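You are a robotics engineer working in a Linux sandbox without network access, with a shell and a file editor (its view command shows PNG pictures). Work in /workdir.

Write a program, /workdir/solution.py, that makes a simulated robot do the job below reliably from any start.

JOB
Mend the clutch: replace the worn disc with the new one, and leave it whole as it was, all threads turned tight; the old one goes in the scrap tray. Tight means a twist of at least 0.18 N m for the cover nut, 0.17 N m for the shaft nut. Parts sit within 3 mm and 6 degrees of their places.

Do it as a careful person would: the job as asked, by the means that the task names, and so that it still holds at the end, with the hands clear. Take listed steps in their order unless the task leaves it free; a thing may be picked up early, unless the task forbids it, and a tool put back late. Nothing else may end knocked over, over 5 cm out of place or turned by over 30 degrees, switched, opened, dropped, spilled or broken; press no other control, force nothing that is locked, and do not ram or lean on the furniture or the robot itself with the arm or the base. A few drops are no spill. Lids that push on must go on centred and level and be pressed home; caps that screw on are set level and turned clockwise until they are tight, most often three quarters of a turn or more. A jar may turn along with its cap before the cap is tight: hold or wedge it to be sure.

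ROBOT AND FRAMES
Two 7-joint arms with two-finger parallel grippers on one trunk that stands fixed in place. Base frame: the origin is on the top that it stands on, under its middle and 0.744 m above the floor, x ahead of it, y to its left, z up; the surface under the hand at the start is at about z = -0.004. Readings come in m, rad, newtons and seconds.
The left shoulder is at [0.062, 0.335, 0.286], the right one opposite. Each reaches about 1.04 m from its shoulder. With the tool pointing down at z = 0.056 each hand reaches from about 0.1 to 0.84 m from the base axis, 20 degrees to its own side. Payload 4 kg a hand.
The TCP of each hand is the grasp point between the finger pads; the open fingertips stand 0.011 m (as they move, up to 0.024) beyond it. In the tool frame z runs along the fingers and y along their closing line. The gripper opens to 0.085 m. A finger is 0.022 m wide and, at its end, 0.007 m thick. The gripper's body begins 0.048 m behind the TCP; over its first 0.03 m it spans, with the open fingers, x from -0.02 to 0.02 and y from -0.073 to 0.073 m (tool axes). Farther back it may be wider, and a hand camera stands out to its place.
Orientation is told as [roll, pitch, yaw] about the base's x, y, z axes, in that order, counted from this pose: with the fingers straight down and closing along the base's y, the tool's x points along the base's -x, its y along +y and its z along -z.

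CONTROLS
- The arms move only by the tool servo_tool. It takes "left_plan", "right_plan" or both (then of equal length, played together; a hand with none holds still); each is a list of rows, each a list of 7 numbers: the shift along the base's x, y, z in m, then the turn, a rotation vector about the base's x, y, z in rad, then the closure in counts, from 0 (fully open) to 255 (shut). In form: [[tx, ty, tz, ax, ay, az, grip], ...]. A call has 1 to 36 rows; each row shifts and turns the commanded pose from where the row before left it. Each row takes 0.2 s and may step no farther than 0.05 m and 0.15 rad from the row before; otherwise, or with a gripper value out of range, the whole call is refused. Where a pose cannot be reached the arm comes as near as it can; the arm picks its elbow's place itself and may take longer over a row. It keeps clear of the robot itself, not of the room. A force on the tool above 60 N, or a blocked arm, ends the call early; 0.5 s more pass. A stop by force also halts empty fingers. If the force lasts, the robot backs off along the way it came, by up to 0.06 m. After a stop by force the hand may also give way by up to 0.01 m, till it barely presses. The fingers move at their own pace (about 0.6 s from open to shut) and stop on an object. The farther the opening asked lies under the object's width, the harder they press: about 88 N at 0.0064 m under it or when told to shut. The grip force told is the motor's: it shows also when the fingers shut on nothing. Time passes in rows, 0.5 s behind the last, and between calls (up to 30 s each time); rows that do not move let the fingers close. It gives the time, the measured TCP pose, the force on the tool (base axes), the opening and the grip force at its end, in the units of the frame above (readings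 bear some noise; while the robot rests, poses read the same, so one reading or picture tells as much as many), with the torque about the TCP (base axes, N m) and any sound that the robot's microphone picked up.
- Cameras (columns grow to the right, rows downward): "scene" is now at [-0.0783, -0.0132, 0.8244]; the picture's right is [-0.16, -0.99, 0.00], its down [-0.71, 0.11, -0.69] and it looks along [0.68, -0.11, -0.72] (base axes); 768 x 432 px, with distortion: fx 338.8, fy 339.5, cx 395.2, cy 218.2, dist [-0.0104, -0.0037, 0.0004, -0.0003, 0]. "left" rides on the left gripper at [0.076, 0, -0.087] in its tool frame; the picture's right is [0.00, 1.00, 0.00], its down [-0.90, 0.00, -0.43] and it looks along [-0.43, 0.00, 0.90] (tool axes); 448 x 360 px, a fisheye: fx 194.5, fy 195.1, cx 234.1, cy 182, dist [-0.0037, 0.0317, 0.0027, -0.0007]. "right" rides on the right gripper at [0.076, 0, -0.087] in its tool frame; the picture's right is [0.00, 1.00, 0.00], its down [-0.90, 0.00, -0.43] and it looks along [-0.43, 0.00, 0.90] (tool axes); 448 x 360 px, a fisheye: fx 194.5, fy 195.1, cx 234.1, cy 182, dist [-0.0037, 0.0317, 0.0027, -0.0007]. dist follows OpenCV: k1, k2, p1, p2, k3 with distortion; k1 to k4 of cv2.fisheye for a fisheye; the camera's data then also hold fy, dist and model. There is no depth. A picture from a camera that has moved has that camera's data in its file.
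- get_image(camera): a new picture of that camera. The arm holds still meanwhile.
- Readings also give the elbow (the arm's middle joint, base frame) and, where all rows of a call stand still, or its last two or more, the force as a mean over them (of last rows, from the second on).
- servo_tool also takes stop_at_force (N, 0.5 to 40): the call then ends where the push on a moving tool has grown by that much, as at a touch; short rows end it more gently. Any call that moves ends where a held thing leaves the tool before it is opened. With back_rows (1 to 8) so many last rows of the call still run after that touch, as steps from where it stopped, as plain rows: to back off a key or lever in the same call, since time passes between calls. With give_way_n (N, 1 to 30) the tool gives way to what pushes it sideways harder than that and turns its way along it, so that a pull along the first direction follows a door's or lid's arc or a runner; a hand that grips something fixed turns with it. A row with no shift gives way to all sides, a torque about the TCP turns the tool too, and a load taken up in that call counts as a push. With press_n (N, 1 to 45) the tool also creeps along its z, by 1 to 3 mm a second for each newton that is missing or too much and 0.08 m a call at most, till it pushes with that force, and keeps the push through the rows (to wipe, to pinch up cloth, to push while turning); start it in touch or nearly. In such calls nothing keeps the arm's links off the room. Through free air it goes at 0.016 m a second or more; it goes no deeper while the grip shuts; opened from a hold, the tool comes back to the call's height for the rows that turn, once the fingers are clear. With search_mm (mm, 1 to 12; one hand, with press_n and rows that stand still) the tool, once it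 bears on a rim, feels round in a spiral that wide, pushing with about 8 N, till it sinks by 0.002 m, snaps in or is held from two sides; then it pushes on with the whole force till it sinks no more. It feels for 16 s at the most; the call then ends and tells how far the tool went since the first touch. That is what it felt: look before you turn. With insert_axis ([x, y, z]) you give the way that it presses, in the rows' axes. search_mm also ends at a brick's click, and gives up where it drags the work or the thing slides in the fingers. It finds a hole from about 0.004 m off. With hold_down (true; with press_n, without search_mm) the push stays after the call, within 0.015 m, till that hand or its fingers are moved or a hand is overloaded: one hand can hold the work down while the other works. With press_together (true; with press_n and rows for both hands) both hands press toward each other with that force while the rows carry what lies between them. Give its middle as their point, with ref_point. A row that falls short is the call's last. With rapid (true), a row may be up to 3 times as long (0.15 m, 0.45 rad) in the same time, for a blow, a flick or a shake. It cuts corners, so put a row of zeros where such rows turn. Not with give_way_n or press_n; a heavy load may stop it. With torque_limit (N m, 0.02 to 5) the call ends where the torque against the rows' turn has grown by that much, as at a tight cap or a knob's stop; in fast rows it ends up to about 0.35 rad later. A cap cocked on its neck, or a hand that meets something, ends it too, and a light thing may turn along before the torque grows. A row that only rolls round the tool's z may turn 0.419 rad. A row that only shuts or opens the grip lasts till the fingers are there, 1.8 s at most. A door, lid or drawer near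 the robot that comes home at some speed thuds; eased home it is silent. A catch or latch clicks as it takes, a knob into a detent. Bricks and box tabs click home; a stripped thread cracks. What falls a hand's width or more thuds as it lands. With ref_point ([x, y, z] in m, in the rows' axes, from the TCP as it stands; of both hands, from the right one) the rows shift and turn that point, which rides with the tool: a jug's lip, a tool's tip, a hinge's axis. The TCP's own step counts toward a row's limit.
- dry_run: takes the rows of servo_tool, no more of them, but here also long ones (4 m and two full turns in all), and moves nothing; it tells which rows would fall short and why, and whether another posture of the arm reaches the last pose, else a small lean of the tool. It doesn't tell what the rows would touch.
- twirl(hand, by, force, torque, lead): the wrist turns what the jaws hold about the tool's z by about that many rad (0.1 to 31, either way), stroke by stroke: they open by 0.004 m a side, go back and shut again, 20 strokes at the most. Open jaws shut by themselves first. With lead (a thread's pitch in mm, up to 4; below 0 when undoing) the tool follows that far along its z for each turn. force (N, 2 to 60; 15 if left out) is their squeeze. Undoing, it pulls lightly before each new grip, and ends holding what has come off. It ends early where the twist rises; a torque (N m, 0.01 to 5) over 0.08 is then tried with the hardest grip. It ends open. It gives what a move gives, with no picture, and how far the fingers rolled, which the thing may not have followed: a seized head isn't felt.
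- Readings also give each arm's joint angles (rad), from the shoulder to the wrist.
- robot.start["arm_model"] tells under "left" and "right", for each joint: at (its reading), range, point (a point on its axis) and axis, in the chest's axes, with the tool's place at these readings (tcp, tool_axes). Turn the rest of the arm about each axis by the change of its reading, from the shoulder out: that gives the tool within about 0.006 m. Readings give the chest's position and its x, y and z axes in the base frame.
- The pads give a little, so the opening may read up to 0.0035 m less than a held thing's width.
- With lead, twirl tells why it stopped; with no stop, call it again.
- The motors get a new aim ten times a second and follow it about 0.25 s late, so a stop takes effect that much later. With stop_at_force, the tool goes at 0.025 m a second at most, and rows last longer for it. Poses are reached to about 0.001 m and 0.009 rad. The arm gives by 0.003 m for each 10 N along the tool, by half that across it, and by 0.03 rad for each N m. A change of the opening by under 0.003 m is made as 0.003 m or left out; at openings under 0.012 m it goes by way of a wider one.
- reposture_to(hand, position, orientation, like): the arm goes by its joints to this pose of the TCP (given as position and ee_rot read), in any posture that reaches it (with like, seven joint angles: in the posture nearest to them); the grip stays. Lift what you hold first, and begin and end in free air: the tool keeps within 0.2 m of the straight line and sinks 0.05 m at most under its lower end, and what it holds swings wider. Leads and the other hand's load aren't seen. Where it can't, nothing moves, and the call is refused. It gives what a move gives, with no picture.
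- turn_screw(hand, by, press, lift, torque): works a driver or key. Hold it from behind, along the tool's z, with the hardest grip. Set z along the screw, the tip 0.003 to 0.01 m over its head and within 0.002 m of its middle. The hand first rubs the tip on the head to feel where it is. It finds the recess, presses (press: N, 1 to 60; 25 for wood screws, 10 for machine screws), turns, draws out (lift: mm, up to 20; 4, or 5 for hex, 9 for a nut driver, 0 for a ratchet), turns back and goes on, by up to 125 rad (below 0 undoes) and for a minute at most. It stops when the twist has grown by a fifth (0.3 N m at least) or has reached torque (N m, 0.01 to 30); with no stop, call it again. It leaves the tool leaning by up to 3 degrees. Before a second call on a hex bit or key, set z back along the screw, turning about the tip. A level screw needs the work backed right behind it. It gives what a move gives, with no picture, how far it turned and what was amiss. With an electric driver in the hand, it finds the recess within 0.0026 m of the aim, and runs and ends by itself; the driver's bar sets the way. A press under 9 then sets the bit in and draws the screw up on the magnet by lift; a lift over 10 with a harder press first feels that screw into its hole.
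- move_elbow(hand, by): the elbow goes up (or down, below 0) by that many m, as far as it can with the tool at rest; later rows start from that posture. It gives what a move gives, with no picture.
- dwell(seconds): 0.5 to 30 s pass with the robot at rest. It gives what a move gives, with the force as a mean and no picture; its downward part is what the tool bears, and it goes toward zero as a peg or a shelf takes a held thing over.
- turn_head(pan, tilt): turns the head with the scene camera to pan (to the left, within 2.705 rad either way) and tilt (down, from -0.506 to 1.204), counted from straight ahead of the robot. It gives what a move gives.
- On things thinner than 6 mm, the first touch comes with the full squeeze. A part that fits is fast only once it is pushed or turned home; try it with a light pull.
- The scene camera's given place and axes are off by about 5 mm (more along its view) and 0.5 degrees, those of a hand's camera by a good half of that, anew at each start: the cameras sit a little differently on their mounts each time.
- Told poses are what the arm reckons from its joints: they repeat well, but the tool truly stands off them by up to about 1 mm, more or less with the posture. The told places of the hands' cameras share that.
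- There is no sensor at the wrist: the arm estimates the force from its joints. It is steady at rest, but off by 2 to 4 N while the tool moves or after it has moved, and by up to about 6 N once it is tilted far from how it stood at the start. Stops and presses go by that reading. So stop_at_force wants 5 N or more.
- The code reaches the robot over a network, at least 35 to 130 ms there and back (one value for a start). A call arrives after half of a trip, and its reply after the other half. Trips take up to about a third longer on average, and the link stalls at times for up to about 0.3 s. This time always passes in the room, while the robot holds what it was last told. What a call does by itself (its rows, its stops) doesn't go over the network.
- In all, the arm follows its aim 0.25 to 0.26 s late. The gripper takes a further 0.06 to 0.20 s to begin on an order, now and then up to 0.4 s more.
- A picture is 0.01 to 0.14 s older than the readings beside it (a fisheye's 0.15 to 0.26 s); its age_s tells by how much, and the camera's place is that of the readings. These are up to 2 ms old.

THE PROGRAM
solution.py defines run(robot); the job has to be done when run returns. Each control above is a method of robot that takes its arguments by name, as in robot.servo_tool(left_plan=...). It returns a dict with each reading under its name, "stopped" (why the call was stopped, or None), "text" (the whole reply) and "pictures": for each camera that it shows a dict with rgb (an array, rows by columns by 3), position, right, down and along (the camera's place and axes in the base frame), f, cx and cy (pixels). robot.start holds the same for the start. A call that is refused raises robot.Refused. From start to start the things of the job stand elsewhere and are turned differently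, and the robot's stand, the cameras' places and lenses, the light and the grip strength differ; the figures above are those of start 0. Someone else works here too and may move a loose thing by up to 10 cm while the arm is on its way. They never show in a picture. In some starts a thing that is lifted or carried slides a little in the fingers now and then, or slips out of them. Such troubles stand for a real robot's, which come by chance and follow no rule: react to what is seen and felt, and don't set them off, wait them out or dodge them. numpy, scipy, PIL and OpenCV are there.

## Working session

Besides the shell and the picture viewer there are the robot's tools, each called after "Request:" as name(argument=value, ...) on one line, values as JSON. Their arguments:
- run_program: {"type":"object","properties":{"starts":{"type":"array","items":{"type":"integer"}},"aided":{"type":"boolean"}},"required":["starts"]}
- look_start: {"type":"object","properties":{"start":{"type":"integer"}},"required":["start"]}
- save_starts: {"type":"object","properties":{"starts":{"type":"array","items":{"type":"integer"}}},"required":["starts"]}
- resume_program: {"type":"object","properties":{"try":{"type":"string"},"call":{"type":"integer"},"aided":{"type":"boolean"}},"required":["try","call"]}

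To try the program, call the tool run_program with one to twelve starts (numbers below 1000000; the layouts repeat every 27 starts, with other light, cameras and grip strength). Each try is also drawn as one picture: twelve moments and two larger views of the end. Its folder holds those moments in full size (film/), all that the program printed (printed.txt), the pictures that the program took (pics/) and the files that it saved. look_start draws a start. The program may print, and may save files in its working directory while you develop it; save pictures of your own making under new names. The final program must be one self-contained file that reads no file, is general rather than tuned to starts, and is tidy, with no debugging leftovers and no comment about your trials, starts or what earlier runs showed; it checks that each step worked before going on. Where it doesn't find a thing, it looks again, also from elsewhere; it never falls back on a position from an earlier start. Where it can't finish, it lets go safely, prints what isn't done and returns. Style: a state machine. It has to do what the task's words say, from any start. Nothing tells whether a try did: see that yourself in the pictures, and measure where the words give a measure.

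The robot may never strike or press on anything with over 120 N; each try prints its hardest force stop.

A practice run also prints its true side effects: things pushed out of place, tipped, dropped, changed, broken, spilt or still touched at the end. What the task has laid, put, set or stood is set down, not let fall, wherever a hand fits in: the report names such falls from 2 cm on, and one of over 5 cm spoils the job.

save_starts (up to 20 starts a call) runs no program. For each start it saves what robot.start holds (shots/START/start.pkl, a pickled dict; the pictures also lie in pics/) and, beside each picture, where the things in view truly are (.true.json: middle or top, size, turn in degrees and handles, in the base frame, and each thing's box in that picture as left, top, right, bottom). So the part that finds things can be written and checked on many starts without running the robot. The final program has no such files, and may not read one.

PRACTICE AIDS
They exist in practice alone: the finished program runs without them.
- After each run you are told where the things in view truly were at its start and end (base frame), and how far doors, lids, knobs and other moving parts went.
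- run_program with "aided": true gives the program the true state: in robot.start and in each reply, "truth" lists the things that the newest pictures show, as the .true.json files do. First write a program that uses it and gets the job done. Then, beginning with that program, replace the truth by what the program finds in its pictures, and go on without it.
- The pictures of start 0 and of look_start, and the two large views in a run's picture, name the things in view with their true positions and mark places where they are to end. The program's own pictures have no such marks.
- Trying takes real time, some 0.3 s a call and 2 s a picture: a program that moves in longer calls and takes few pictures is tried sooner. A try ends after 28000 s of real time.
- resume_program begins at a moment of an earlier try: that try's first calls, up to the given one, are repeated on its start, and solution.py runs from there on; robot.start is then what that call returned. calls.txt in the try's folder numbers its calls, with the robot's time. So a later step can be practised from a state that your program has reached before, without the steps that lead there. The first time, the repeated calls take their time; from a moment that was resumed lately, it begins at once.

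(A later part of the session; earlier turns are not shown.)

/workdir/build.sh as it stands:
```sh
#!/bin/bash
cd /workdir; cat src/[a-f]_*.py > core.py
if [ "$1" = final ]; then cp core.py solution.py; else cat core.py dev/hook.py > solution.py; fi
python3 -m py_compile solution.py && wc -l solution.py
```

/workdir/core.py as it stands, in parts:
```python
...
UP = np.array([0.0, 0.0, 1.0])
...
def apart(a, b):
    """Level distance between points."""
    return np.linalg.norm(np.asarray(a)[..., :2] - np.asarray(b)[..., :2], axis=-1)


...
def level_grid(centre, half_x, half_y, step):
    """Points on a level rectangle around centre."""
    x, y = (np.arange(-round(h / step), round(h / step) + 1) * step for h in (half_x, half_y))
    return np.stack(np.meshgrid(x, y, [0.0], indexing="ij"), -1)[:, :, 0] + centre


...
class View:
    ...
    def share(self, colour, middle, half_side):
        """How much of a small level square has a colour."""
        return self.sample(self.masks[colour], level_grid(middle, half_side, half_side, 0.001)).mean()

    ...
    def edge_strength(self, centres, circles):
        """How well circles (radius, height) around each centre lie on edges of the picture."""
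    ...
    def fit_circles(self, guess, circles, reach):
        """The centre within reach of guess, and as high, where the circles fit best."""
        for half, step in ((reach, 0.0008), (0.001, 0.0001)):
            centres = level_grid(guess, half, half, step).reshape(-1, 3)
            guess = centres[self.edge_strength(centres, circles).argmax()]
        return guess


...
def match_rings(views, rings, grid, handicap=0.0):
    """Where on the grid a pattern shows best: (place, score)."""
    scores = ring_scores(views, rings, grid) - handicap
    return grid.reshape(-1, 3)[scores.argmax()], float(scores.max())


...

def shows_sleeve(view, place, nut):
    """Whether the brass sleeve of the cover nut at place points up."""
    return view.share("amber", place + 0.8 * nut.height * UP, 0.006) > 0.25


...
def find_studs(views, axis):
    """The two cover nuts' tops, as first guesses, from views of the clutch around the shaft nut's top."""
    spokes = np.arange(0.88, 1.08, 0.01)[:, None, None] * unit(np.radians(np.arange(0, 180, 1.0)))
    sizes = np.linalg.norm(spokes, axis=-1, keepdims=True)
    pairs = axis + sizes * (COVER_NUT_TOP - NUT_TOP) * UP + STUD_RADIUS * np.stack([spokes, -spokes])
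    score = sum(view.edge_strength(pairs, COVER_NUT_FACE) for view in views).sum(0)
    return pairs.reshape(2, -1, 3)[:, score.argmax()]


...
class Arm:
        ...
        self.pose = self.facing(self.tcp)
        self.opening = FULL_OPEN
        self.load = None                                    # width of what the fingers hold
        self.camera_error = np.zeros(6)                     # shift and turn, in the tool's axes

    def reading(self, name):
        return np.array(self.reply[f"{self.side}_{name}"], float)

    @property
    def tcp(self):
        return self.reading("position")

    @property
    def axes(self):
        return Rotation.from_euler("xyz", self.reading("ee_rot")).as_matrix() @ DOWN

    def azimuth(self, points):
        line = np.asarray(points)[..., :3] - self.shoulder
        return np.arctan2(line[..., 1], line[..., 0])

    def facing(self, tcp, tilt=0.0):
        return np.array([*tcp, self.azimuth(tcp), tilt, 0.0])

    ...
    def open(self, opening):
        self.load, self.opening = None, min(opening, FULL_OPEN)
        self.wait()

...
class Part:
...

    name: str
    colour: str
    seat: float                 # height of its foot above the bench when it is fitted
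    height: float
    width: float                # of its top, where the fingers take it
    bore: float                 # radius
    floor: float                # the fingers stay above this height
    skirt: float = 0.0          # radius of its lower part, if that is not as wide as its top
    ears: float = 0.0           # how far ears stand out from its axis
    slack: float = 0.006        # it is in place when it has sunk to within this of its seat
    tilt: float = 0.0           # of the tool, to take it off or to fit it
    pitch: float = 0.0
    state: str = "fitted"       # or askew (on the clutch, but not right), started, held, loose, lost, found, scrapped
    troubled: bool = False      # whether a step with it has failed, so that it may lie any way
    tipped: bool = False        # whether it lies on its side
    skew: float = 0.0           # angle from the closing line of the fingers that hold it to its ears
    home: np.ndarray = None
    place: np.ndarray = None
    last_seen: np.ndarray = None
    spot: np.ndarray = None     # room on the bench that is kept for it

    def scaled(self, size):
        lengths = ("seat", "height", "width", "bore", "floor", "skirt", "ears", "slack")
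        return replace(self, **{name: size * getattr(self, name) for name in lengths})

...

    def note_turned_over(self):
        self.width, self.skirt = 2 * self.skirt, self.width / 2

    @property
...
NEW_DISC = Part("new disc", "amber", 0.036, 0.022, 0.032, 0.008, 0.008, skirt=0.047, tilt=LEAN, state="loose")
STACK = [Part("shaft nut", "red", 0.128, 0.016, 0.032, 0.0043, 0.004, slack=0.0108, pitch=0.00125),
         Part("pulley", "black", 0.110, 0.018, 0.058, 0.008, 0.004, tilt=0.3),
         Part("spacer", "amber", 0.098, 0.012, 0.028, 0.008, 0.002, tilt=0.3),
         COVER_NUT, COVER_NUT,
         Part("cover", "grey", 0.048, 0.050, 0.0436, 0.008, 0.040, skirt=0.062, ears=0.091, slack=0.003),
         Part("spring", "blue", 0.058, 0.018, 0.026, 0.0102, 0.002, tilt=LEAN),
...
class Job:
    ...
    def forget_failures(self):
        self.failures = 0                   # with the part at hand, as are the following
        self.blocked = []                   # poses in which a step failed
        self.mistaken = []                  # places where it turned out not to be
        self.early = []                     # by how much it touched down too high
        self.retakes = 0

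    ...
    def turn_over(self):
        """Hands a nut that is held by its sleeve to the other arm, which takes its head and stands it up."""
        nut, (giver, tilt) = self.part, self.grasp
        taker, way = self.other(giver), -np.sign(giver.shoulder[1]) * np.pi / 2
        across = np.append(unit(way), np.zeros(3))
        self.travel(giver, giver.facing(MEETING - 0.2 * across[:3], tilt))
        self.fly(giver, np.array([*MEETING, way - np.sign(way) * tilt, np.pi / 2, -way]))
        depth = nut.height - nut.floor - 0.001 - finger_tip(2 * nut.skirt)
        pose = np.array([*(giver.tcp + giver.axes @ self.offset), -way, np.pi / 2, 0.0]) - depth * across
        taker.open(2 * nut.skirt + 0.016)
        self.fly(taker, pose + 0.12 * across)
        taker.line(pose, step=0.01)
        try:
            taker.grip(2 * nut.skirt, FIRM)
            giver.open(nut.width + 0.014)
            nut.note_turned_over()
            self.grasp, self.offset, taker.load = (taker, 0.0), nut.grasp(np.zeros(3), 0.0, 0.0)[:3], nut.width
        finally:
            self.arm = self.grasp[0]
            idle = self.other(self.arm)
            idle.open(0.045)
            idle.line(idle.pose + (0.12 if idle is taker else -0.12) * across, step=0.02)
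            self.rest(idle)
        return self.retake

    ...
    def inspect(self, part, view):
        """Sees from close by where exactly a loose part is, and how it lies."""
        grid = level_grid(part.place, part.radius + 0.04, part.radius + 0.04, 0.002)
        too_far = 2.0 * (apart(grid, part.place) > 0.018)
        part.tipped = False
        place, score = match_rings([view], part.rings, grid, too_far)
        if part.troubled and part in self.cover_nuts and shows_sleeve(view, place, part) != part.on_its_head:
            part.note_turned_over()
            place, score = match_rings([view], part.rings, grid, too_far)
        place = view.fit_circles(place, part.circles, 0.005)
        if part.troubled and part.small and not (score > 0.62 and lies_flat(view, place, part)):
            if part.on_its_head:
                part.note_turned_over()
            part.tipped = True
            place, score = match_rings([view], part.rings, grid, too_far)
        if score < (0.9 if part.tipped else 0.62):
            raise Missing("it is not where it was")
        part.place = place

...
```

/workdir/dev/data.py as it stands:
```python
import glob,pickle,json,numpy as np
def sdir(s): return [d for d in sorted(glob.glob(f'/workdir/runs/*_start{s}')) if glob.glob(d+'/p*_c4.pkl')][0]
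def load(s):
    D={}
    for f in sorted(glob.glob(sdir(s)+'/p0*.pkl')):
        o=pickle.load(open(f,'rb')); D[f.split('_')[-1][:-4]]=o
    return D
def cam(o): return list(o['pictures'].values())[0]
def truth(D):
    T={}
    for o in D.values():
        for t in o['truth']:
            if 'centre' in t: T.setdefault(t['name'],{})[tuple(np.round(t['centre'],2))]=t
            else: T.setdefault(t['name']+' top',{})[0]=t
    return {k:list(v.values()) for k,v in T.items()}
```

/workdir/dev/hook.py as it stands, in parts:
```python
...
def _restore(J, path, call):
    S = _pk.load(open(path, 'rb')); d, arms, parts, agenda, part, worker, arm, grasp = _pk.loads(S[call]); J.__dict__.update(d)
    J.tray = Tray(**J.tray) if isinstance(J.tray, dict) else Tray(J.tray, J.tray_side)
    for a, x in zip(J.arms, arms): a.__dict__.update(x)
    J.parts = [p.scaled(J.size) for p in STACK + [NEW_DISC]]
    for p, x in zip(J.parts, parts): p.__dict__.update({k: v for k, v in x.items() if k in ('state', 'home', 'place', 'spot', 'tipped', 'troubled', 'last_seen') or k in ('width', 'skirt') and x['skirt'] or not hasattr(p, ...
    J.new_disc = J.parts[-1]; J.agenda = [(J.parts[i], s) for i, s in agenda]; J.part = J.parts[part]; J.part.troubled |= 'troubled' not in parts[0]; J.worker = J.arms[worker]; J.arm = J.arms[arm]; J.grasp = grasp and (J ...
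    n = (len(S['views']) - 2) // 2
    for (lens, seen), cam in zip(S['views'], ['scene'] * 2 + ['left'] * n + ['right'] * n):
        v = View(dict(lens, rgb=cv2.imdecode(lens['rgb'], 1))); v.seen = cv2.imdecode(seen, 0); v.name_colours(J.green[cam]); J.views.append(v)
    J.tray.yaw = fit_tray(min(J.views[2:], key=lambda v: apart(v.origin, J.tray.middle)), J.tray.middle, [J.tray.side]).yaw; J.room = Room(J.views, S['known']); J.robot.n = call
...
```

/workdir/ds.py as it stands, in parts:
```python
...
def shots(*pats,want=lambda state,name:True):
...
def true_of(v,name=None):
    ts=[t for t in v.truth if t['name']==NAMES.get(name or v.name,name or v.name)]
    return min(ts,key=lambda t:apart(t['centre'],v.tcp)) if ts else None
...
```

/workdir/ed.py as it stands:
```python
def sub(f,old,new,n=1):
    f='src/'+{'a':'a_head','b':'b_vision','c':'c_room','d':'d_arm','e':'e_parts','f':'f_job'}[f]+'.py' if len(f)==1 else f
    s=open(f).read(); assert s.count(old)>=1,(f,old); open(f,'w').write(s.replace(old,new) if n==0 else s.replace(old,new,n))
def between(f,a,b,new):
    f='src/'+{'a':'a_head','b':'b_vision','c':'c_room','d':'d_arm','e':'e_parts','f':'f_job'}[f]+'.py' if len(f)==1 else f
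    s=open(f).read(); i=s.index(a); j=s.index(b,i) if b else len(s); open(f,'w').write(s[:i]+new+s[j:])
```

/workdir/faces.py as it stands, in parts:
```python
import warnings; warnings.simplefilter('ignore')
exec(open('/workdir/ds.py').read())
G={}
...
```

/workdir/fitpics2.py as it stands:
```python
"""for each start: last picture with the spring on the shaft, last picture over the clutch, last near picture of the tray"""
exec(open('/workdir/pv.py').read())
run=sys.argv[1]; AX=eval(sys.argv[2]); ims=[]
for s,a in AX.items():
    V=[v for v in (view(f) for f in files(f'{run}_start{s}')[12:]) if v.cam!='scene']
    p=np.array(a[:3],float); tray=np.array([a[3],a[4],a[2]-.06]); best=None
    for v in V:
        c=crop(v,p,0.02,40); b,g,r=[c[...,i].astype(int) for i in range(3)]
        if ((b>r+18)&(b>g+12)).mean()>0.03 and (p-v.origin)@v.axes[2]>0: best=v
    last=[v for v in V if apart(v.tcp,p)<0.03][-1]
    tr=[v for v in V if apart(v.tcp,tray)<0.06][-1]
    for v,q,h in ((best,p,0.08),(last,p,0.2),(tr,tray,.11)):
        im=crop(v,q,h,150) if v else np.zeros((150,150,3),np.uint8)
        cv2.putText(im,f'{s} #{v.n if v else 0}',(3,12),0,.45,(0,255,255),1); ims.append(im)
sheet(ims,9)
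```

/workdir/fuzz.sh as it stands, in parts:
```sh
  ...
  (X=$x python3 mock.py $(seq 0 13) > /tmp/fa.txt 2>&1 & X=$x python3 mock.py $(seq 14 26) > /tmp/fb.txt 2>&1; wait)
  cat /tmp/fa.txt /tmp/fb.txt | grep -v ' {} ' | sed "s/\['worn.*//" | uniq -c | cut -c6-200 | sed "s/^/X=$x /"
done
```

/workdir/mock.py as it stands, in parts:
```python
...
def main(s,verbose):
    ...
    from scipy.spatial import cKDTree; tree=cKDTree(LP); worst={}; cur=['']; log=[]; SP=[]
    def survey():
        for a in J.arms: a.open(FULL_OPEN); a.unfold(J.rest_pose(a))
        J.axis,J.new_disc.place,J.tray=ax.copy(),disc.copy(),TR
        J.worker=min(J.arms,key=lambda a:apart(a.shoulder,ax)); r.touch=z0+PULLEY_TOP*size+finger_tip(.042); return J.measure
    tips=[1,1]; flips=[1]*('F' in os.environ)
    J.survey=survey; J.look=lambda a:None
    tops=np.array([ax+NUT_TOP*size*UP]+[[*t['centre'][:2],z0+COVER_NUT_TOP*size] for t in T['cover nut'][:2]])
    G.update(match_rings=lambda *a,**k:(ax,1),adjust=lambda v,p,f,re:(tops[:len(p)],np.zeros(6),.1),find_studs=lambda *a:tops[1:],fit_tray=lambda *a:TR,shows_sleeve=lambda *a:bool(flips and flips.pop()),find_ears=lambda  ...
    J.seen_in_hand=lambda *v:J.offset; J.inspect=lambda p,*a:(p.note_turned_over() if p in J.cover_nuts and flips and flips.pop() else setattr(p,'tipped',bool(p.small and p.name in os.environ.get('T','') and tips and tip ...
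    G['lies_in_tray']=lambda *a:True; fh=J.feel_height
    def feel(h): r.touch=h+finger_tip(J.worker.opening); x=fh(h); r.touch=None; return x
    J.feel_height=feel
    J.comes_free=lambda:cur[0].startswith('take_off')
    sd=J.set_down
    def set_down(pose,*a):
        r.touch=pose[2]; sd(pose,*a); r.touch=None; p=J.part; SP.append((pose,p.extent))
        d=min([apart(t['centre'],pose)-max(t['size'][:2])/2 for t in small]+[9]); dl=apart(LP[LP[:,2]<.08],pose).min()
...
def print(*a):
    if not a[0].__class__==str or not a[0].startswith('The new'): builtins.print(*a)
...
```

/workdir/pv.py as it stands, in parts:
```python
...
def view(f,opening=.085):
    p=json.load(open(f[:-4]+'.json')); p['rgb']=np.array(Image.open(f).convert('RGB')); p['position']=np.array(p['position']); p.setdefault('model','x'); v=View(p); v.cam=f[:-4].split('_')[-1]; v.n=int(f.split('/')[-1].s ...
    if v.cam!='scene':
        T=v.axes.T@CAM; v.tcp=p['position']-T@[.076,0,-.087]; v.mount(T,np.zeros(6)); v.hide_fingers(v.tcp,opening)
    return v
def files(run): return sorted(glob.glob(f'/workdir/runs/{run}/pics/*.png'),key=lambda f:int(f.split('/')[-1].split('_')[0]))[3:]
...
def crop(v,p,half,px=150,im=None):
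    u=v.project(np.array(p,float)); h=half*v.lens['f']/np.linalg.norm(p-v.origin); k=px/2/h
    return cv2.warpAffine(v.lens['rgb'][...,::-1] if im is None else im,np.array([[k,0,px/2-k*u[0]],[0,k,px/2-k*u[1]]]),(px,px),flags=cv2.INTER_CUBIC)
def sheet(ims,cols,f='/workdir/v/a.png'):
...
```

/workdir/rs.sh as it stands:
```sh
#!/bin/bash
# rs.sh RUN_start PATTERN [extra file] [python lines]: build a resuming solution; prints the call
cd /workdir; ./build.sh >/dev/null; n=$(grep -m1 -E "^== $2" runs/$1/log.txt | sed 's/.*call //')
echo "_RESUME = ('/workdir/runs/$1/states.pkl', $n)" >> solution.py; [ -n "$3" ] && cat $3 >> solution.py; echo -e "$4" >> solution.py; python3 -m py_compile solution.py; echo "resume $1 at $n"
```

View /workdir/v/a.png

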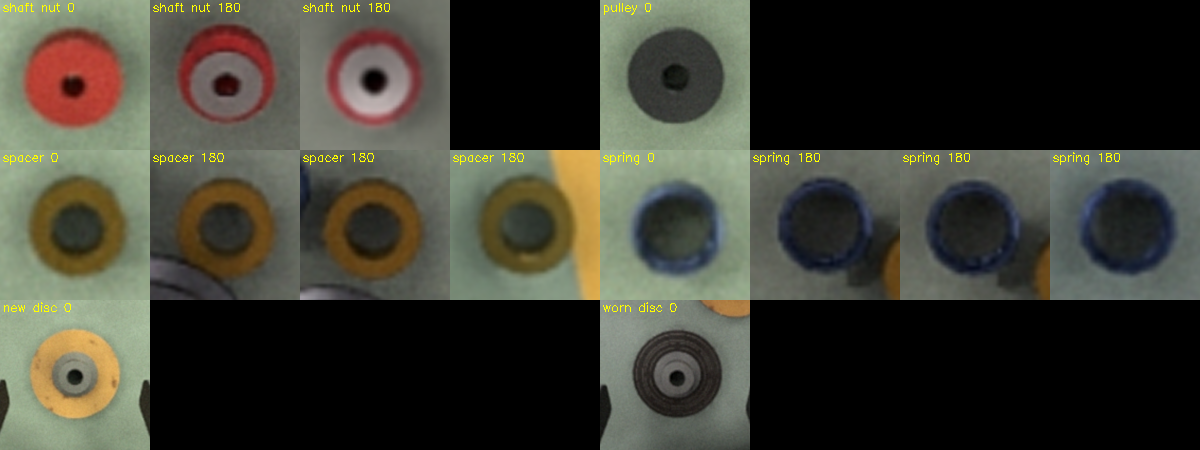

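```bash
cd /workdir && python3 - <<'E'
exec(open('ed.py').read())
sub('b','''def shows_sleeve(view, place, nut):
    """Whether the brass sleeve of the cover nut at place points up."""
    return view.share("amber"''','''def shows_underside(view, place, nut):
    """Whether the nut at place lies on its head: the red one then shows a steel face, a black one a brass sleeve."""
    if nut.colour == "red":
        return view.share("red", place + nut.height * UP, 0.008) < 0.5
    return view.share("amber"''')
sub('e','''    @property
    def on_its_head(self):
        return self.flared and self.pitch > 0

    def note_turned_over(self):
        self.width, self.skirt = 2 * self.skirt, self.width / 2
''','''    def note_turned_over(self):
        self.width, self.skirt, self.on_its_head = 2 * self.skirt, self.width / 2, not self.on_its_head
''')
sub('e','''    skew: float = 0.0 ''','''    on_its_head: bool = False   # whether it is a nut that lies upside down
    skew: float = 0.0 ''')
sub('e','''# radius of its lower part, if that is not as wide as its top''','''# radius of its lower part, if that differs from its top''')
sub('e','''0.0043, 0.004, slack=0.0108''','''0.0043, 0.004, skirt=0.016, slack=0.0108''')
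sub('f','''part in self.cover_nuts and shows_sleeve(view''','''part.pitch and shows_underside(view''')
sub('f','''Hands a nut that is held by its sleeve to the other arm''','''Hands a nut that is held upside down to the other arm''')
sub('f','''idle.open(0.045)''','''idle.open(0.05)''')
E
sed -i 's/shows_sleeve=/shows_underside=/' mock.py; grep -n "shows_sleeve" dev/hook.py src/*.py; sed -i "s/'tipped', 'troubled', 'last_seen')/'tipped', 'troubled', 'last_seen', 'on_its_head', 'skew')/" dev/hook.py; ./build.sh; awk 'length>120' core.py
cat > under.py <<'E'
import warnings; warnings.simplefilter('ignore')
exec(open('/workdir/ds.py').read())
out=[]
for v in shots('020','022','023','024','025','026','027','028','029','030','031','032','033','034','043','044','047','054',want=lambda S,n:S=='pick_up' and n=='shaft nut'):
    if v.opening<.08: continue
    p=STACK[0].scaled(v.size); guess=np.array([*v.tcp[:2],v.axis[2]])
    grid=level_grid(guess,.056,.056,.002); place,score=match_rings([v],p.rings,grid,2.0*(apart(grid,guess)>.025))
    sh=v.share('red',place+p.height*UP,.008); q=v.fit_circles(place,p.circles,.005); t=true_of(v)
    out.append((round(float(sh),2),round(float(score),2),round(float(v.edge_strength(q[None],p.circles)[0]),2),v.run,v.call,t and t['tilt'],t and (1000*(q[:2]-t['centre'][:2])).round(1).tolist()))
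out.sort(key=lambda o:o[0]); print(len(out)); [print(o) for o in out[:10]]
E
python3 under.py; grep -l "shaft nut" runs/04[156]*/printed.txt runs/03[15]*/printed.txt runs/054*/printed.txt | xargs grep "shaft nut" | grep -v "Not done" | cut -c1-120
```

```text
1805 solution.py
94
(0.0, -0.3, 0.02, '044_start237', 1132, None, None)
(0.05, 0.79, 0.56, '030_start61', 276, None, None)
(0.08, 0.87, 0.58, '032_start129', 232, 180, [-0.1, 0.3])
(0.16, 0.93, 0.52, '030_start61', 301, None, None)
(0.4, 0.98, 0.51, '022_start47', 692, 180, [0.9, -0.1])
(0.92, 1.2, 0.59, '044_start268', 928, None, None)
(0.93, 0.9, 0.6, '032_start109', 270, 0, [-0.4, -1.7])
(0.93, 1.18, 0.6, '043_start204', 707, None, None)
(0.94, 1.15, 0.61, '023_start49', 760, 0, [0.0, -0.3])
(0.94, 0.85, 0.55, '033_start109', 204, 0, [-2.5, 1.3])
runs/041_start167/printed.txt:fit shaft nut: it slipped out of the fingers
runs/041_start167/printed.txt:stand_up shaft nut: the fingers did not find it
runs/041_start179/printed.txt:fit shaft nut: it slipped out of the fingers
runs/045_start286/printed.txt:park shaft nut: it slipped out of the fingers
runs/045_start286/printed.txt:park shaft nut: it slipped out of the fingers
runs/045_start293/printed.txt:fit shaft nut: it slipped out of the fingers
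runs/046_start296/printed.txt:pick_up shaft nut: it is not where it was
runs/046_start308/printed.txt:pick_up shaft nut: the fingers did not find it
runs/046_start309/printed.txt:fit shaft nut: it does not go into place
runs/031_start83/printed.txt:take_off shaft nut: it slipped out of the fingers
runs/035_start149/printed.txt:pick_up shaft nut: it is not where it was
```

```bash
cd /workdir && sed -i 's/place + nut.height \* UP, 0.008) < 0.5/place + nut.height * UP, 0.008) < 0.65/' src/b_vision.py; for r in 022_start47 032_start129 030_start61; do ls runs/$r/states.pkl; grep -E "^== .*shaft nut|^!!.*shaft" runs/$r/log.txt | tail -12 | cut -c1-70 | paste - - - ; done; cat dev/refit.py; python3 - <<'E'
exec(open('/workdir/pv.py').read())
ims=[]
for r in ('041_start167','041_start179','045_start286','045_start293','046_start296','046_start308','046_start309','031_start83'):
    v=view(files(r)[-1]); im=crop(v,v.tcp-[0,0,.012],.03,150); cv2.putText(im,r,(3,12),0,.4,(0,255,255),1); ims.append(im)
sheet(ims,8)
E
```

```text
runs/022_start47/states.pkl
== pick_up shaft nut t=1015 call 609	== search shaft nut t=0 call 630	!! shaft nut h 0.14 v 0.02 tilt 180 moved 0.111 [-0.004, 0.012]
== inspect shaft nut t=0 call 637	== pick_up shaft nut t=1108 call 687	== search shaft nut t=0 call 708
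!! shaft nut h 0.12 v 0.00 tilt 0 moved 0.041 [-0.004, 0.012]	== inspect shaft nut t=0 call 715	== pick_up shaft nut t=1180 call 744
== search shaft nut t=0 call 761	!! shaft nut h 0.16 v 0.02 tilt 180 moved 0.135 [-0.004, 0.012]	== inspect shaft nut t=0 call 768
runs/032_start129/states.pkl
== take_off shaft nut t=129 call 86	== deliver shaft nut t=303 call 199	== park shaft nut t=303 call 199
!! park shaft nut: it slipped out of the fingers	== recover shaft nut t=309 call 202	== search shaft nut t=312 call 205
== pick_up shaft nut t=331 call 226	== deliver shaft nut t=348 call 239	== park shaft nut t=348 call 239
!! Not done: the cover nut is not fitted; the worn disc is not scrappe		
runs/030_start61/states.pkl
== pick_up shaft nut t=411 call 229	!! pick_up shaft nut: it is not where it was	== recover shaft nut t=421 call 236
== search shaft nut t=425 call 238	== pick_up shaft nut t=476 call 270	== deliver shaft nut t=492 call 283
== park shaft nut t=492 call 283	== pick_up shaft nut t=511 call 293	== deliver shaft nut t=534 call 313
== fit shaft nut t=534 call 313	== tighten shaft nut t=558 call 327	== finish shaft nut t=776 call 429

def _MAIN(J):
    J.agenda = [(J.part, 'fitted')]; J.forget_failures(); J.run()
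```

View /workdir/v/a.png

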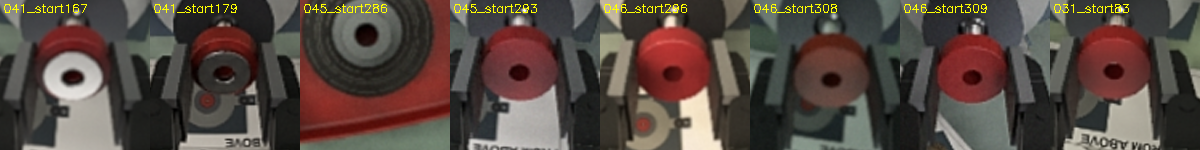

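```bash
cd /workdir; ./rs.sh 030_start61 'pick_up shaft nut t=476' dev/refit.py; tail -3 runs/030_start61/calls.txt
```

```text
resume 030_start61 at 270
430 777.8 s servo_tool
431 784.0 s servo_tool
432 785.5 s move_elbow
```

Request:
resume_program(try="030_start61", call=270, aided=true)

```text
start 61: the program ran to its end; ended at 932 s after 252 calls; force stops 0; side effects: none; picture: runs/058_start61/film.png
truly, at the start (base frame, m): new disc middle [0.059, -0.202, 0.009], turned 127.0 degrees; clutch cover middle [0.303, 0.179, 0.071], turned -96.0 degrees; belt pulley middle [0.303, 0.179, 0.117], turned -96.0 degrees; cover nut middle [0.311, 0.259, 0.065], turned -84.0 degrees; cover nut middle [0.295, 0.1, 0.064], turned -96.0 degrees; shaft nut middle [0.303, 0.179, 0.135], turned -96.0 degrees; scrap tray top [0.201, -0.021, 0.002], turned -80.0 degrees; leaflet middle [0.406, -0.203, 0.137], turned 84.0 degrees; leaflet middle [0.522, 0.227, 0.137], turned -96.0 degrees; eyelet bar middle [0.637, -0.096, 0.008], turned 84.0 degrees
truly, at the end (base frame, m): new disc middle [0.059, -0.202, 0.009], turned 127.0 degrees; clutch cover middle [0.303, 0.179, 0.071], turned -96.0 degrees; belt pulley middle [0.302, 0.18, 0.117], turned -96.0 degrees; cover nut middle [0.311, 0.259, 0.065], turned -84.0 degrees; cover nut middle [0.295, 0.1, 0.064], turned -96.0 degrees; shaft nut middle [0.303, 0.179, 0.135], turned 26.0 degrees; scrap tray top [0.201, -0.021, 0.002], turned -80.0 degrees; square mast middle [0.351, 0.657, 0.114], turned -96.0 degrees; overlock cone middle [0.246, 0.708, 0.049], turned -96.0 degrees; overlock cone middle [0.156, 0.717, 0.049], turned -96.0 degrees; leaflet middle [0.484, -0.694, 0.137],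 turned -96.0 degrees; cone adapter middle [0.168, 0.836, 0.02], turned -96.0 degrees; overlock cone middle [0.237, 0.618, 0.049], turned -96.0 degrees; thread guide arm middle [0.245, 0.919, 0.009], turned -96.0 degrees; thread stand base middle [0.377, 0.905, 0.042], turned -96.0 degrees; overlock cone middle [0.147, 0.627, 0.049], turned -96.0 degrees
pick_up shaft nut: it is not where it was
The new disc is in, the nuts are tight and the worn disc lies in the scrap tray.
```

```bash
cd /workdir && grep -n -E "^==|!!|T\[|\.\. (insp|match)" runs/058_start61/log.txt | cut -c1-150 | head -70
```

```text
2:== pick_up shaft nut t=0 call 270
9:  .. match_rings [204.4 95.1 -2.2] 0.84
10:  .. match_rings [204.4 95.1 -2.2] 0.84
11:  .. inspect [200.9 95.9 -2.2] edge 0.54 HEAD
15:#280 l > [201.1 95.9 25.3] F-1,2,2 Tz-0.09 w31.6 g41 T[200 97 -2] y-159 t180
19:#283 l z20.2 > [201.7 96.0 45.7] F-1,1,0 Tz-0.13 w31.6 g41 T[201 96 19] y-159 t180
20:== turn_over shaft nut t=491 call 283
21:#284 l z414.5 > [200.9 96.2 459.7] F0,1,-0 Tz-0.17 w31.6 g40 T[200 96 433] y-159 t180
22:#285 l [249.1 104.0 0.1] r-0.16 > [449.0 200.0 460.8] F-2,1,4 Tz-0.15 w31.6 g41 T[448 200 434] y-168 t180
23:#286 l [97.9 -43.2 -0.4] r0.07 > [547.6 156.9 460.1] F0,4,1 Tz-0.32 w31.6 g41 T[552 152 426] y-161 t158
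24:#287 l [33.0 -79.7 -0.0] r0.02 > [580.8 76.7 460.5] F2,2,3 Tz-0.36 w31.6 g41 T[588 66 427] y-154 t135
25:#288 l [-40.9 -66.7 -0.3] r-0.09 > [539.7 10.0 459.6] F0,4,3 Tz-0.24 w31.6 g42 T[544 -7 432] y-159 t112
26:#289 l [-89.8 -10.3 0.2] r-0.23 > [450.4 -0.1 459.8] F2,2,2 Tz-0.47 w31.6 g41 T[450 -19 438] y180 t90
27:#290 l move_elbow> [450.4 -0.3 459.5] F2,3,2 Tz-0.53 w31.6 g41 T[450 -19 437] y180 t90
37:#300 l > [450.3 -0.3 459.5] F2,3,3 Tz-0.50 w46.2 g0 T[449 -19 437] y180 t90
47:== retake shaft nut t=537 call 309
49:== park shaft nut t=537 call 309
51:#311 r [-26.1 91.4 0.2] r-0.08 > [424.4 50.3 459.4] F1,-1,-2 Tz-0.33 w31.6 g37 T[425 70 427] y159 t66
52:#312 r [-62.9 69.4 0.1] r-0.13 > [361.5 119.8 459.6] F2,-1,-1 Tz-0.10 w31.6 g37 T[362 134 423] y136 t42
53:#313 r [-102.7 40.3 -0.0] r-0.17 > [258.2 159.5 459.6] F0,-1,-2 Tz-0.11 w31.6 g37 T[259 166 425] y118 t18
54:#314 r [-102.6 -1.8 -0.0] r-0.14 > [156.4 158.3 459.9] F1,-1,0 Tz-0.08 w31.6 g36 T[156 158 431] y108 t0
55:#315 r [4.0 21.6 -379.4] > [159.9 179.9 80.1] F2,0,1 Tz-0.07 w31.6 g37 T[159 180 51] y108 t0
56:#316 r z-26.9 > [160.4 180.2 53.0] F-0,-2,-1 Tz-0.11 w31.6 g36 T[159 180 24] y109 t0
57:#317 r z-40.0 stop_a=6> [159.5 179.7 27.6] F-1,-1,2 Tz-0.06 w31.6 g37 T[159 180 -2] y109 t0 stopped in row 8: TOUCH
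61:== pick_up shaft nut t=553 call 320
70:#328 l z-337.4 > [156.7 174.7 82.2] F-0,-0,2 Tz-0.14 w85.3 g0 T[143 185 -2] y108 t0
71:#329 l > [156.9 174.5 82.5] F-0,-0,2 Tz-0.13 w85.3 g0 T[105 196 -2] y106 t0
73:  .. match_rings [149.5 165.6 -2.2] -0.30
74:  .. match_rings [149.5 165.6 -2.2] -0.30
75:  .. match_rings [149.5 165.6 -2.2] -0.30
76:!! pick_up shaft nut: it is not where it was
77:== recover shaft nut t=582 call 330
80:== search shaft nut t=584 call 332
91:== pick_up shaft nut t=597 call 342
97:  .. match_rings [104.5 197.6 -2.2] 1.19
98:  .. inspect [104.8 195.5 -2.2] edge 0.54
106:#354 l z20.0 > [106.1 190.2 47.6] F-2,1,-1 Tz-0.10 w32.0 g46 T[104 196 18] y106 t0
107:== deliver shaft nut t=613 call 354
109:== park shaft nut t=613 call 354
110:#355 l [7.6 -24.6 35.0] > [114.3 166.2 81.9] F-2,1,1 Tz-0.15 w32.0 g46 T[113 170 51] y106 t5
111:#356 l [67.2 -330.9 0.4] r-0.06 > [180.3 -165.1 82.8] F-2,4,1 Tz-0.23 w32.0 g46 T[179 -159 53] y102 t0
112:#357 l z-27.1 > [180.6 -164.3 55.9] F1,2,2 Tz-0.14 w32.0 g46 T[179 -159 26] y102 t0
113:#358 l z-40.0 stop_a=6> [180.9 -164.7 27.9] F-1,2,3 Tz-0.13 w32.0 g46 T[180 -159 -2] y102 t0 stopped in row 8: TOUCH
117:== pick_up shaft nut t=629 call 361
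124:  .. match_rings [179.3 -157.6 -2.2] 1.20
125:  .. inspect [179.7 -159.0 -2.2] edge 0.55
131:#372 l > [179.4 -159.2 25.3] F2,2,2 Tz-0.13 w32.0 g46 T[179 -159 -2] y102 t0
134:#375 l > [179.8 -159.4 25.8] F1,1,2 Tz-0.09 w32.0 g46 T[180 -159 -2] y102 t0
139:#378 l z19.7 > [179.7 -158.7 45.2] F-0,0,1 Tz-0.21 w32.0 g46 T[179 -158 18] y102 t0
140:== deliver shaft nut t=650 call 378
142:== fit shaft nut t=650 call 378
143:#379 l z186.3 > [179.7 -158.7 232.0] F0,1,2 Tz-0.26 w32.0 g46 T[179 -158 205] y102 t0
144:#380 l [123.3 338.1 -0.2] r1.29 > [302.9 178.3 231.4] F-1,0,3 Tz-0.20 w32.0 g46 T[302 178 204] y176 t0
145:#381 l z-49.9 > [302.3 178.4 181.5] F-1,0,2 Tz-0.04 w32.0 g46 T[302 179 154] y176 t0
149:#384 l z-11.0 > [303.4 179.5 170.1] F-1,1,4 Tz-0.13 w32.0 g46 T[303 180 143] y176 t0
150:#385 l z-22.5 stop_a=7.0> [303.1 179.0 162.2] F-2,1,2 Tz-0.19 w32.0 g46 T[303 179 135] y176 t0 stopped in row 4: TOUCH
153:#387 l r2.38 > [302.7 179.1 163.3] F-1,2,1 Tz-0.20 w32.0 g46 T[303 179 136] y-48 t0
154:#388 l z-9.2 stop_a=7.0> [303.0 179.0 162.2] F-2,2,4 Tz-0.21 w32.0 g46 T[303 179 135] y-48 t0 stopped in row 2: TOUCH
156:#390 l z-1.2 r-5.80 > [302.4 178.9 161.2] F-3,3,4 Tz-0.30 w32.0 g46 T[303 179 134] y-21 t0
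159:== tighten shaft nut t=673 call 392
165:#397 l z-1.2 r-5.80 > [302.6 179.5 155.0] F-2,0,2 Tz-0.22 w31.6 g19 T[303 179 133] y7 t0
171:#402 l z-1.2 r-5.80 > [302.5 179.4 156.1] F-1,1,3 Tz-0.19 w31.6 g22 T[303 179 132] y35 t0
176:#406 l > [302.7 179.3 156.8] F-2,2,2 Tz-0.14 w31.6 g22 T[303 179 132] y34 t0
177:#407 l z-1.2 r-5.80 > [302.6 179.1 155.8] F2,2,2 Tz-0.37 w31.6 g22 T[303 179 130] y62 t0
183:#412 l z-1.2 r-5.80 > [302.6 179.2 156.1] F0,1,2 Tz-0.18 w31.6 g22 T[303 179 129] y90 t0
189:#417 l z-1.2 r-5.80 > [302.7 179.1 156.0] F0,1,2 Tz-0.32 w32.0 g23 T[303 179 128] y117 t0
195:#422 l z-1.2 r-5.80 > [303.4 178.8 156.8] F0,-1,0 Tz-0.19 w31.6 g22 T[303 179 127] y146 t0
201:#427 l z-1.2 r-5.80 > [302.9 179.0 157.3] F-1,0,2 Tz0.01 w32.0 g24 T[303 179 127] y26 t0
313:== finish shaft nut t=922 call 519
317:!! The new disc is in, the nuts are tight and the worn disc lies in the scrap tray.
```

```bash
cd /workdir; cat > /tmp/pul.py <<'E'

def _MAIN(J):
    p = J.part; p.skirt = p.width / 2; p.on_its_head = True
    J.agenda = [(p, 'fitted')]; J.forget_failures()
    st = J.pick_up
    for _ in range(6):
        st = st()
E
./rs.sh 054_start358 'pick_up pulley' /tmp/pul.py
```

```text
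resume 054_start358 at 906
```

Request:
resume_program(try="054_start358", call=906, aided=true)

```text
start 358: the program crashed; ended at 1544 s after 39 calls; force stops 1, the hardest at 67 N; side effects: clutch pulley is still touched; picture: runs/059_start358/film.png
truly, at the start (base frame, m): new disc middle [0.059, -0.202, 0.009], turned 127.0 degrees; clutch cover middle [0.303, 0.179, 0.071], turned -96.0 degrees; belt pulley middle [0.303, 0.179, 0.117], turned -96.0 degrees; cover nut middle [0.311, 0.259, 0.065], turned -84.0 degrees; cover nut middle [0.295, 0.1, 0.064], turned -96.0 degrees; shaft nut middle [0.303, 0.179, 0.135], turned -96.0 degrees; scrap tray top [0.201, -0.021, 0.002], turned -80.0 degrees; leaflet middle [0.406, -0.203, 0.137], turned 84.0 degrees; leaflet middle [0.522, 0.227, 0.137], turned -96.0 degrees; scrap tray middle [0.201, -0.021, 0.009], turned -80.0 degrees; eyelet bar middle [0.637, -0.096, 0.008], turned 84.0 degrees; square mast middle [0.351, 0.657, 0.114], turned -96.0 degrees
truly, at the end (base frame, m): clutch cover middle [0.303, 0.179, 0.071], turned -95.0 degrees; spacer collar middle [0.303, 0.179, 0.102], turned -95.0 degrees; belt pulley middle [0.437, 0.015, 0.463], turned -179.0 degrees; cover nut middle [0.311, 0.259, 0.064], turned -142.0 degrees; cover nut middle [0.295, 0.1, 0.064], turned -115.0 degrees; shaft nut middle [0.161, 0.1, 0.006], turned -8.0 degrees; worn disc middle [0.2, -0.022, 0.013], turned 123.0 degrees; scrap tray top [0.201, -0.021, 0.002], turned -80.0 degrees; leaflet middle [0.406, -0.203, 0.137], turned 84.0 degrees; leaflet middle [0.522, 0.227, 0.137], turned -96.0 degrees
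Traceback (most recent call last):
  File "solution.py", line 1803, in run
    try: _MAIN(J) if '_MAIN' in globals() else J.run()
         ~~~~~^^^
  File "solution.py", line 1813, in _MAIN
    st = st()
  File "solution.py", line 1773, in g
    r = f(self)
  File "solution.py", line 1086, in turn_over
    idle.line(idle.pose + (0.12 if idle is taker else -0.12) * across, step=0.02)
    ~~~~~~~~~^^^^^^^^^^^^^^^^^^^^^^^^^^^^^^^^^^^^^^^^^^^^^^^^^^^^^^^^^^^^^^^^^^^^
  File "solution.py", line 627, in line
    self.follow(np.linspace(self.pose, pose, int(count) + 2)[1:])
    ~~~~~~~~~~~^^^^^^^^^^^^^^^^^^^^^^^^^^^^^^^^^^^^^^^^^^^^^^^^^^
  File "solution.py", line 619, in follow
    raise Trouble(f"the {self.side} arm could not go on")
<run_path>.Trouble: the left arm could not go on
```

```bash
cd /workdir && grep -E "^==|!!" runs/059_start358/log.txt | cut -c1-100; python3 - <<'E'
import warnings; warnings.simplefilter('ignore')
exec(open('/workdir/ds.py').read())
ims=[]
for v in shots('059'):
    t=true_of(v)
    if not t: continue
    im=crop(v,np.array(t['centre']),.045,220); im=np.clip(255*(im/255.)**.6,0,255).astype(np.uint8); cv2.putText(im,f"{v.state} tilt {t['tilt']}",(2,11),0,.45,(0,255,255),1); ims.append(im)
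sheet(ims,5)
E
```

```text
== pick_up pulley t=0 call 906
== turn_over pulley t=1511 call 927
```

View /workdir/v/a.png

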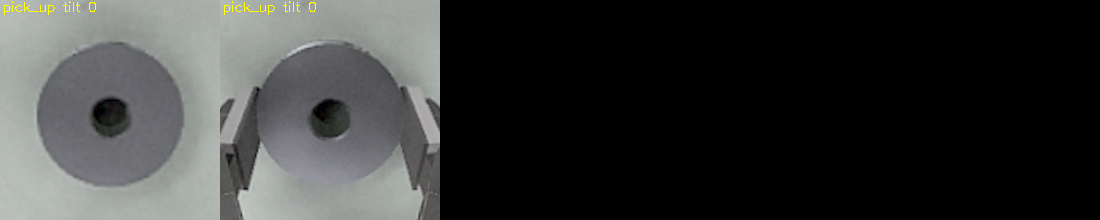

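```bash
cd /workdir && grep "^#" runs/059_start358/log.txt | tail -4 | cut -c1-170; python3 - <<'E'
exec(open('ed.py').read())
sub('f','idle.open(0.05)','idle.open(2 * nut.radius + 0.019)')
E
./rs.sh 054_start358 'pick_up pulley' /tmp/pul.py
```

```text
#942 r > [453.6 -32.3 460.2] F1,3,-1 Tz-0.11 w58.0 g75
#943 l > [450.4 0.5 460.3] F2,-3,4 Tz-0.14 w71.6 g0 T[454 -17 422] y-180 t90
#944 l > [450.2 0.4 459.8] F2,-3,5 Tz-0.14 w58.0 g75 T[454 -17 422] y180 t90
#945 l [-0.1 119.9 -0.3] > [434.3 33.0 463.1] F1,-4,4 Tz0.04 w58.0 g75 T[437 15 426] y-179 t90 stopped in row 6: the force on the tool passed its limit at 67 N (the readi
resume 054_start358 at 906
```

Request:
resume_program(try="054_start358", call=906, aided=true)

```text
start 358: the program ran to its end; ended at 1597 s after 69 calls; force stops 0; side effects: clutch pulley is still touched; picture: runs/060_start358/film.png
truly, at the start (base frame, m): new disc middle [0.059, -0.202, 0.009], turned 127.0 degrees; clutch cover middle [0.303, 0.179, 0.071], turned -96.0 degrees; belt pulley middle [0.303, 0.179, 0.117], turned -96.0 degrees; cover nut middle [0.311, 0.259, 0.065], turned -84.0 degrees; cover nut middle [0.295, 0.1, 0.064], turned -96.0 degrees; shaft nut middle [0.303, 0.179, 0.135], turned -96.0 degrees; scrap tray top [0.201, -0.021, 0.002], turned -80.0 degrees; leaflet middle [0.406, -0.203, 0.137], turned 84.0 degrees; leaflet middle [0.522, 0.227, 0.137], turned -96.0 degrees; scrap tray middle [0.201, -0.021, 0.009], turned -80.0 degrees; eyelet bar middle [0.637, -0.096, 0.008], turned 84.0 degrees; square mast middle [0.351, 0.657, 0.114], turned -96.0 degrees
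truly, at the end (base frame, m): clutch cover middle [0.303, 0.179, 0.071], turned -95.0 degrees; spacer collar middle [0.303, 0.179, 0.102], turned -95.0 degrees; belt pulley middle [0.261, 0.34, 0.028], turned 96.0 degrees; cover nut middle [0.311, 0.259, 0.064], turned -142.0 degrees; cover nut middle [0.295, 0.1, 0.064], turned -115.0 degrees; shaft nut middle [0.161, 0.1, 0.006], turned -8.0 degrees; worn disc middle [0.2, -0.022, 0.013], turned 123.0 degrees; scrap tray top [0.201, -0.021, 0.002], turned -80.0 degrees; leaflet middle [0.522, 0.227, 0.137], turned -96.0 degrees; overlock cone middle [0.237, 0.618, 0.049], turned -96.0 degrees; overlock cone middle [0.147, 0.627, 0.049], turned -96.0 degrees; mast block middle [0.351, 0.657, 0.013], turned -96.0 degrees; square mast middle [0.351, 0.657, 0.114], turned -96.0 degrees; scrap tray middle [0.201, -0.021, 0.009], turned -80.0 degrees; overlock cone middle [0.246, 0.708, 0.049], turned -96.0 degrees; overlock cone middle [0.156, 0.717, 0.049], turned -96.0 degrees
```

```bash
cd /workdir && grep -E "^==|!!" runs/060_start358/log.txt | cut -c1-100; python3 - <<'E'
import warnings; warnings.simplefilter('ignore')
exec(open('/workdir/ds.py').read())
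ims=[]
for v in shots('060'):
    t=true_of(v)
    if not t: continue
    im=crop(v,np.array(t['centre']),.045,220); im=np.clip(255*(im/255.)**.6,0,255).astype(np.uint8); cv2.putText(im,f"{v.state} tilt {t['tilt']}",(2,11),0,.45,(0,255,255),1); ims.append(im)
sheet(ims,5)
E
```

```text
== pick_up pulley t=0 call 906
== turn_over pulley t=1501 call 923
== retake pulley t=1548 call 947
== park pulley t=1548 call 947
== pick_up pulley t=1567 call 958
```

View /workdir/v/a.png

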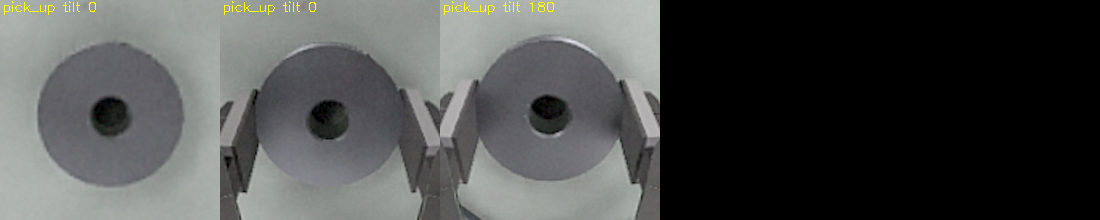

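```bash
cd /workdir; ./build.sh >/dev/null; sed -i "s/p.note_turned_over() if p in J.cover_nuts and flips/p.note_turned_over() if p.name==os.environ.get('F') and flips/" mock.py
(F='shaft nut' python3 mock.py $(seq 0 26) > /tmp/a.txt 2>&1 & F='cover nut' python3 mock.py $(seq 0 26) > /tmp/b.txt 2>&1; wait); for f in /tmp/a.txt /tmp/b.txt; do wc -l < $f; grep -v ' {} ' $f | sed "s/\['worn.*//" | cut -c1-150; tail -1 $f | cut -c1-200; done
```

```text
Still running in the background as job /tmp/bash_jobs.1000/3eb1c44a5fd5 (pid 16745).
```

```bash
cat /tmp/bash_jobs.1000/3eb1c44a5fd5/stdout; cd /workdir && cp -r src src_061 && ./build.sh final && awk 'length>120' solution.py | wc -l; cp solution.py solution_061.py; diff solution_056.py solution_061.py
```

```text
26
1 right cpu 20 min 10 {'park shaft nut': 9, 'pick_up new disc': 14} 
2 right cpu 30 min 10 {'pick_up new disc': 10} 
15 right cpu 25 min 11 {'pick_up new disc': 10} 
26 right cpu 23 min 21 {} ['worn disR0.5@0.81,-0.00', 'worn disL0.5@0.83,0.15', 'shaft nuL0.0@0.72,0.18', 'shaft nuL0.2@0.72,-0.06']
26
1 right cpu 19 min 15 {'pick_up new disc': 14} 
2 right cpu 30 min 10 {'pick_up new disc': 10} 
15 right cpu 24 min 11 {'pick_up new disc': 10} 
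26 right cpu 22 min 22 {} ['worn disR0.5@0.81,-0.00', 'worn disL0.5@0.83,0.15', 'cover nuL0.0@0.72,0.18', 'cover nuL0.3@0.72,-0.12']
1707 solution.py
0
278,279c278,281
< def shows_sleeve(view, place, nut):
<     """Whether the brass sleeve of the cover nut at place points up."""
---
> def shows_underside(view, place, nut):
>     """Whether the nut at place lies on its head: the red one then shows a steel face, a black one a brass sleeve."""
>     if nut.colour == "red":
>         return view.share("red", place + nut.height * UP, 0.008) < 0.65
730c732
<     skirt: float = 0.0          # radius of its lower part, if that is not as wide as its top
---
>     skirt: float = 0.0          # radius of its lower part, if that differs from its top
737a740
>     on_its_head: bool = False   # whether it is a nut that lies upside down
764,767d766
<     @property
<     def on_its_head(self):
<         return self.flared and self.pitch > 0
< 
769c768
<         self.width, self.skirt = 2 * self.skirt, self.width / 2
---
>         self.width, self.skirt, self.on_its_head = 2 * self.skirt, self.width / 2, not self.on_its_head
817c816
< STACK = [Part("shaft nut", "red", 0.128, 0.016, 0.032, 0.0043, 0.004, slack=0.0108, pitch=0.00125),
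---
> STACK = [Part("shaft nut", "red", 0.128, 0.016, 0.032, 0.0043, 0.004, skirt=0.016, slack=0.0108, pitch=0.00125),
1067c1066
<         """Hands a nut that is held by its sleeve to the other arm, which takes its head and stands it up."""
---
>         """Hands a nut that is held upside down to the other arm, which takes its head and stands it up."""
1086c1085
<             idle.open(0.045)
---
>             idle.open(2 * nut.radius + 0.019)
1459c1458
<         if part.troubled and part in self.cover_nuts and shows_sleeve(view, place, part) != part.on_its_head:
---
>         if part.troubled and part.pitch and shows_underside(view, place, part) != part.on_its_head:
```

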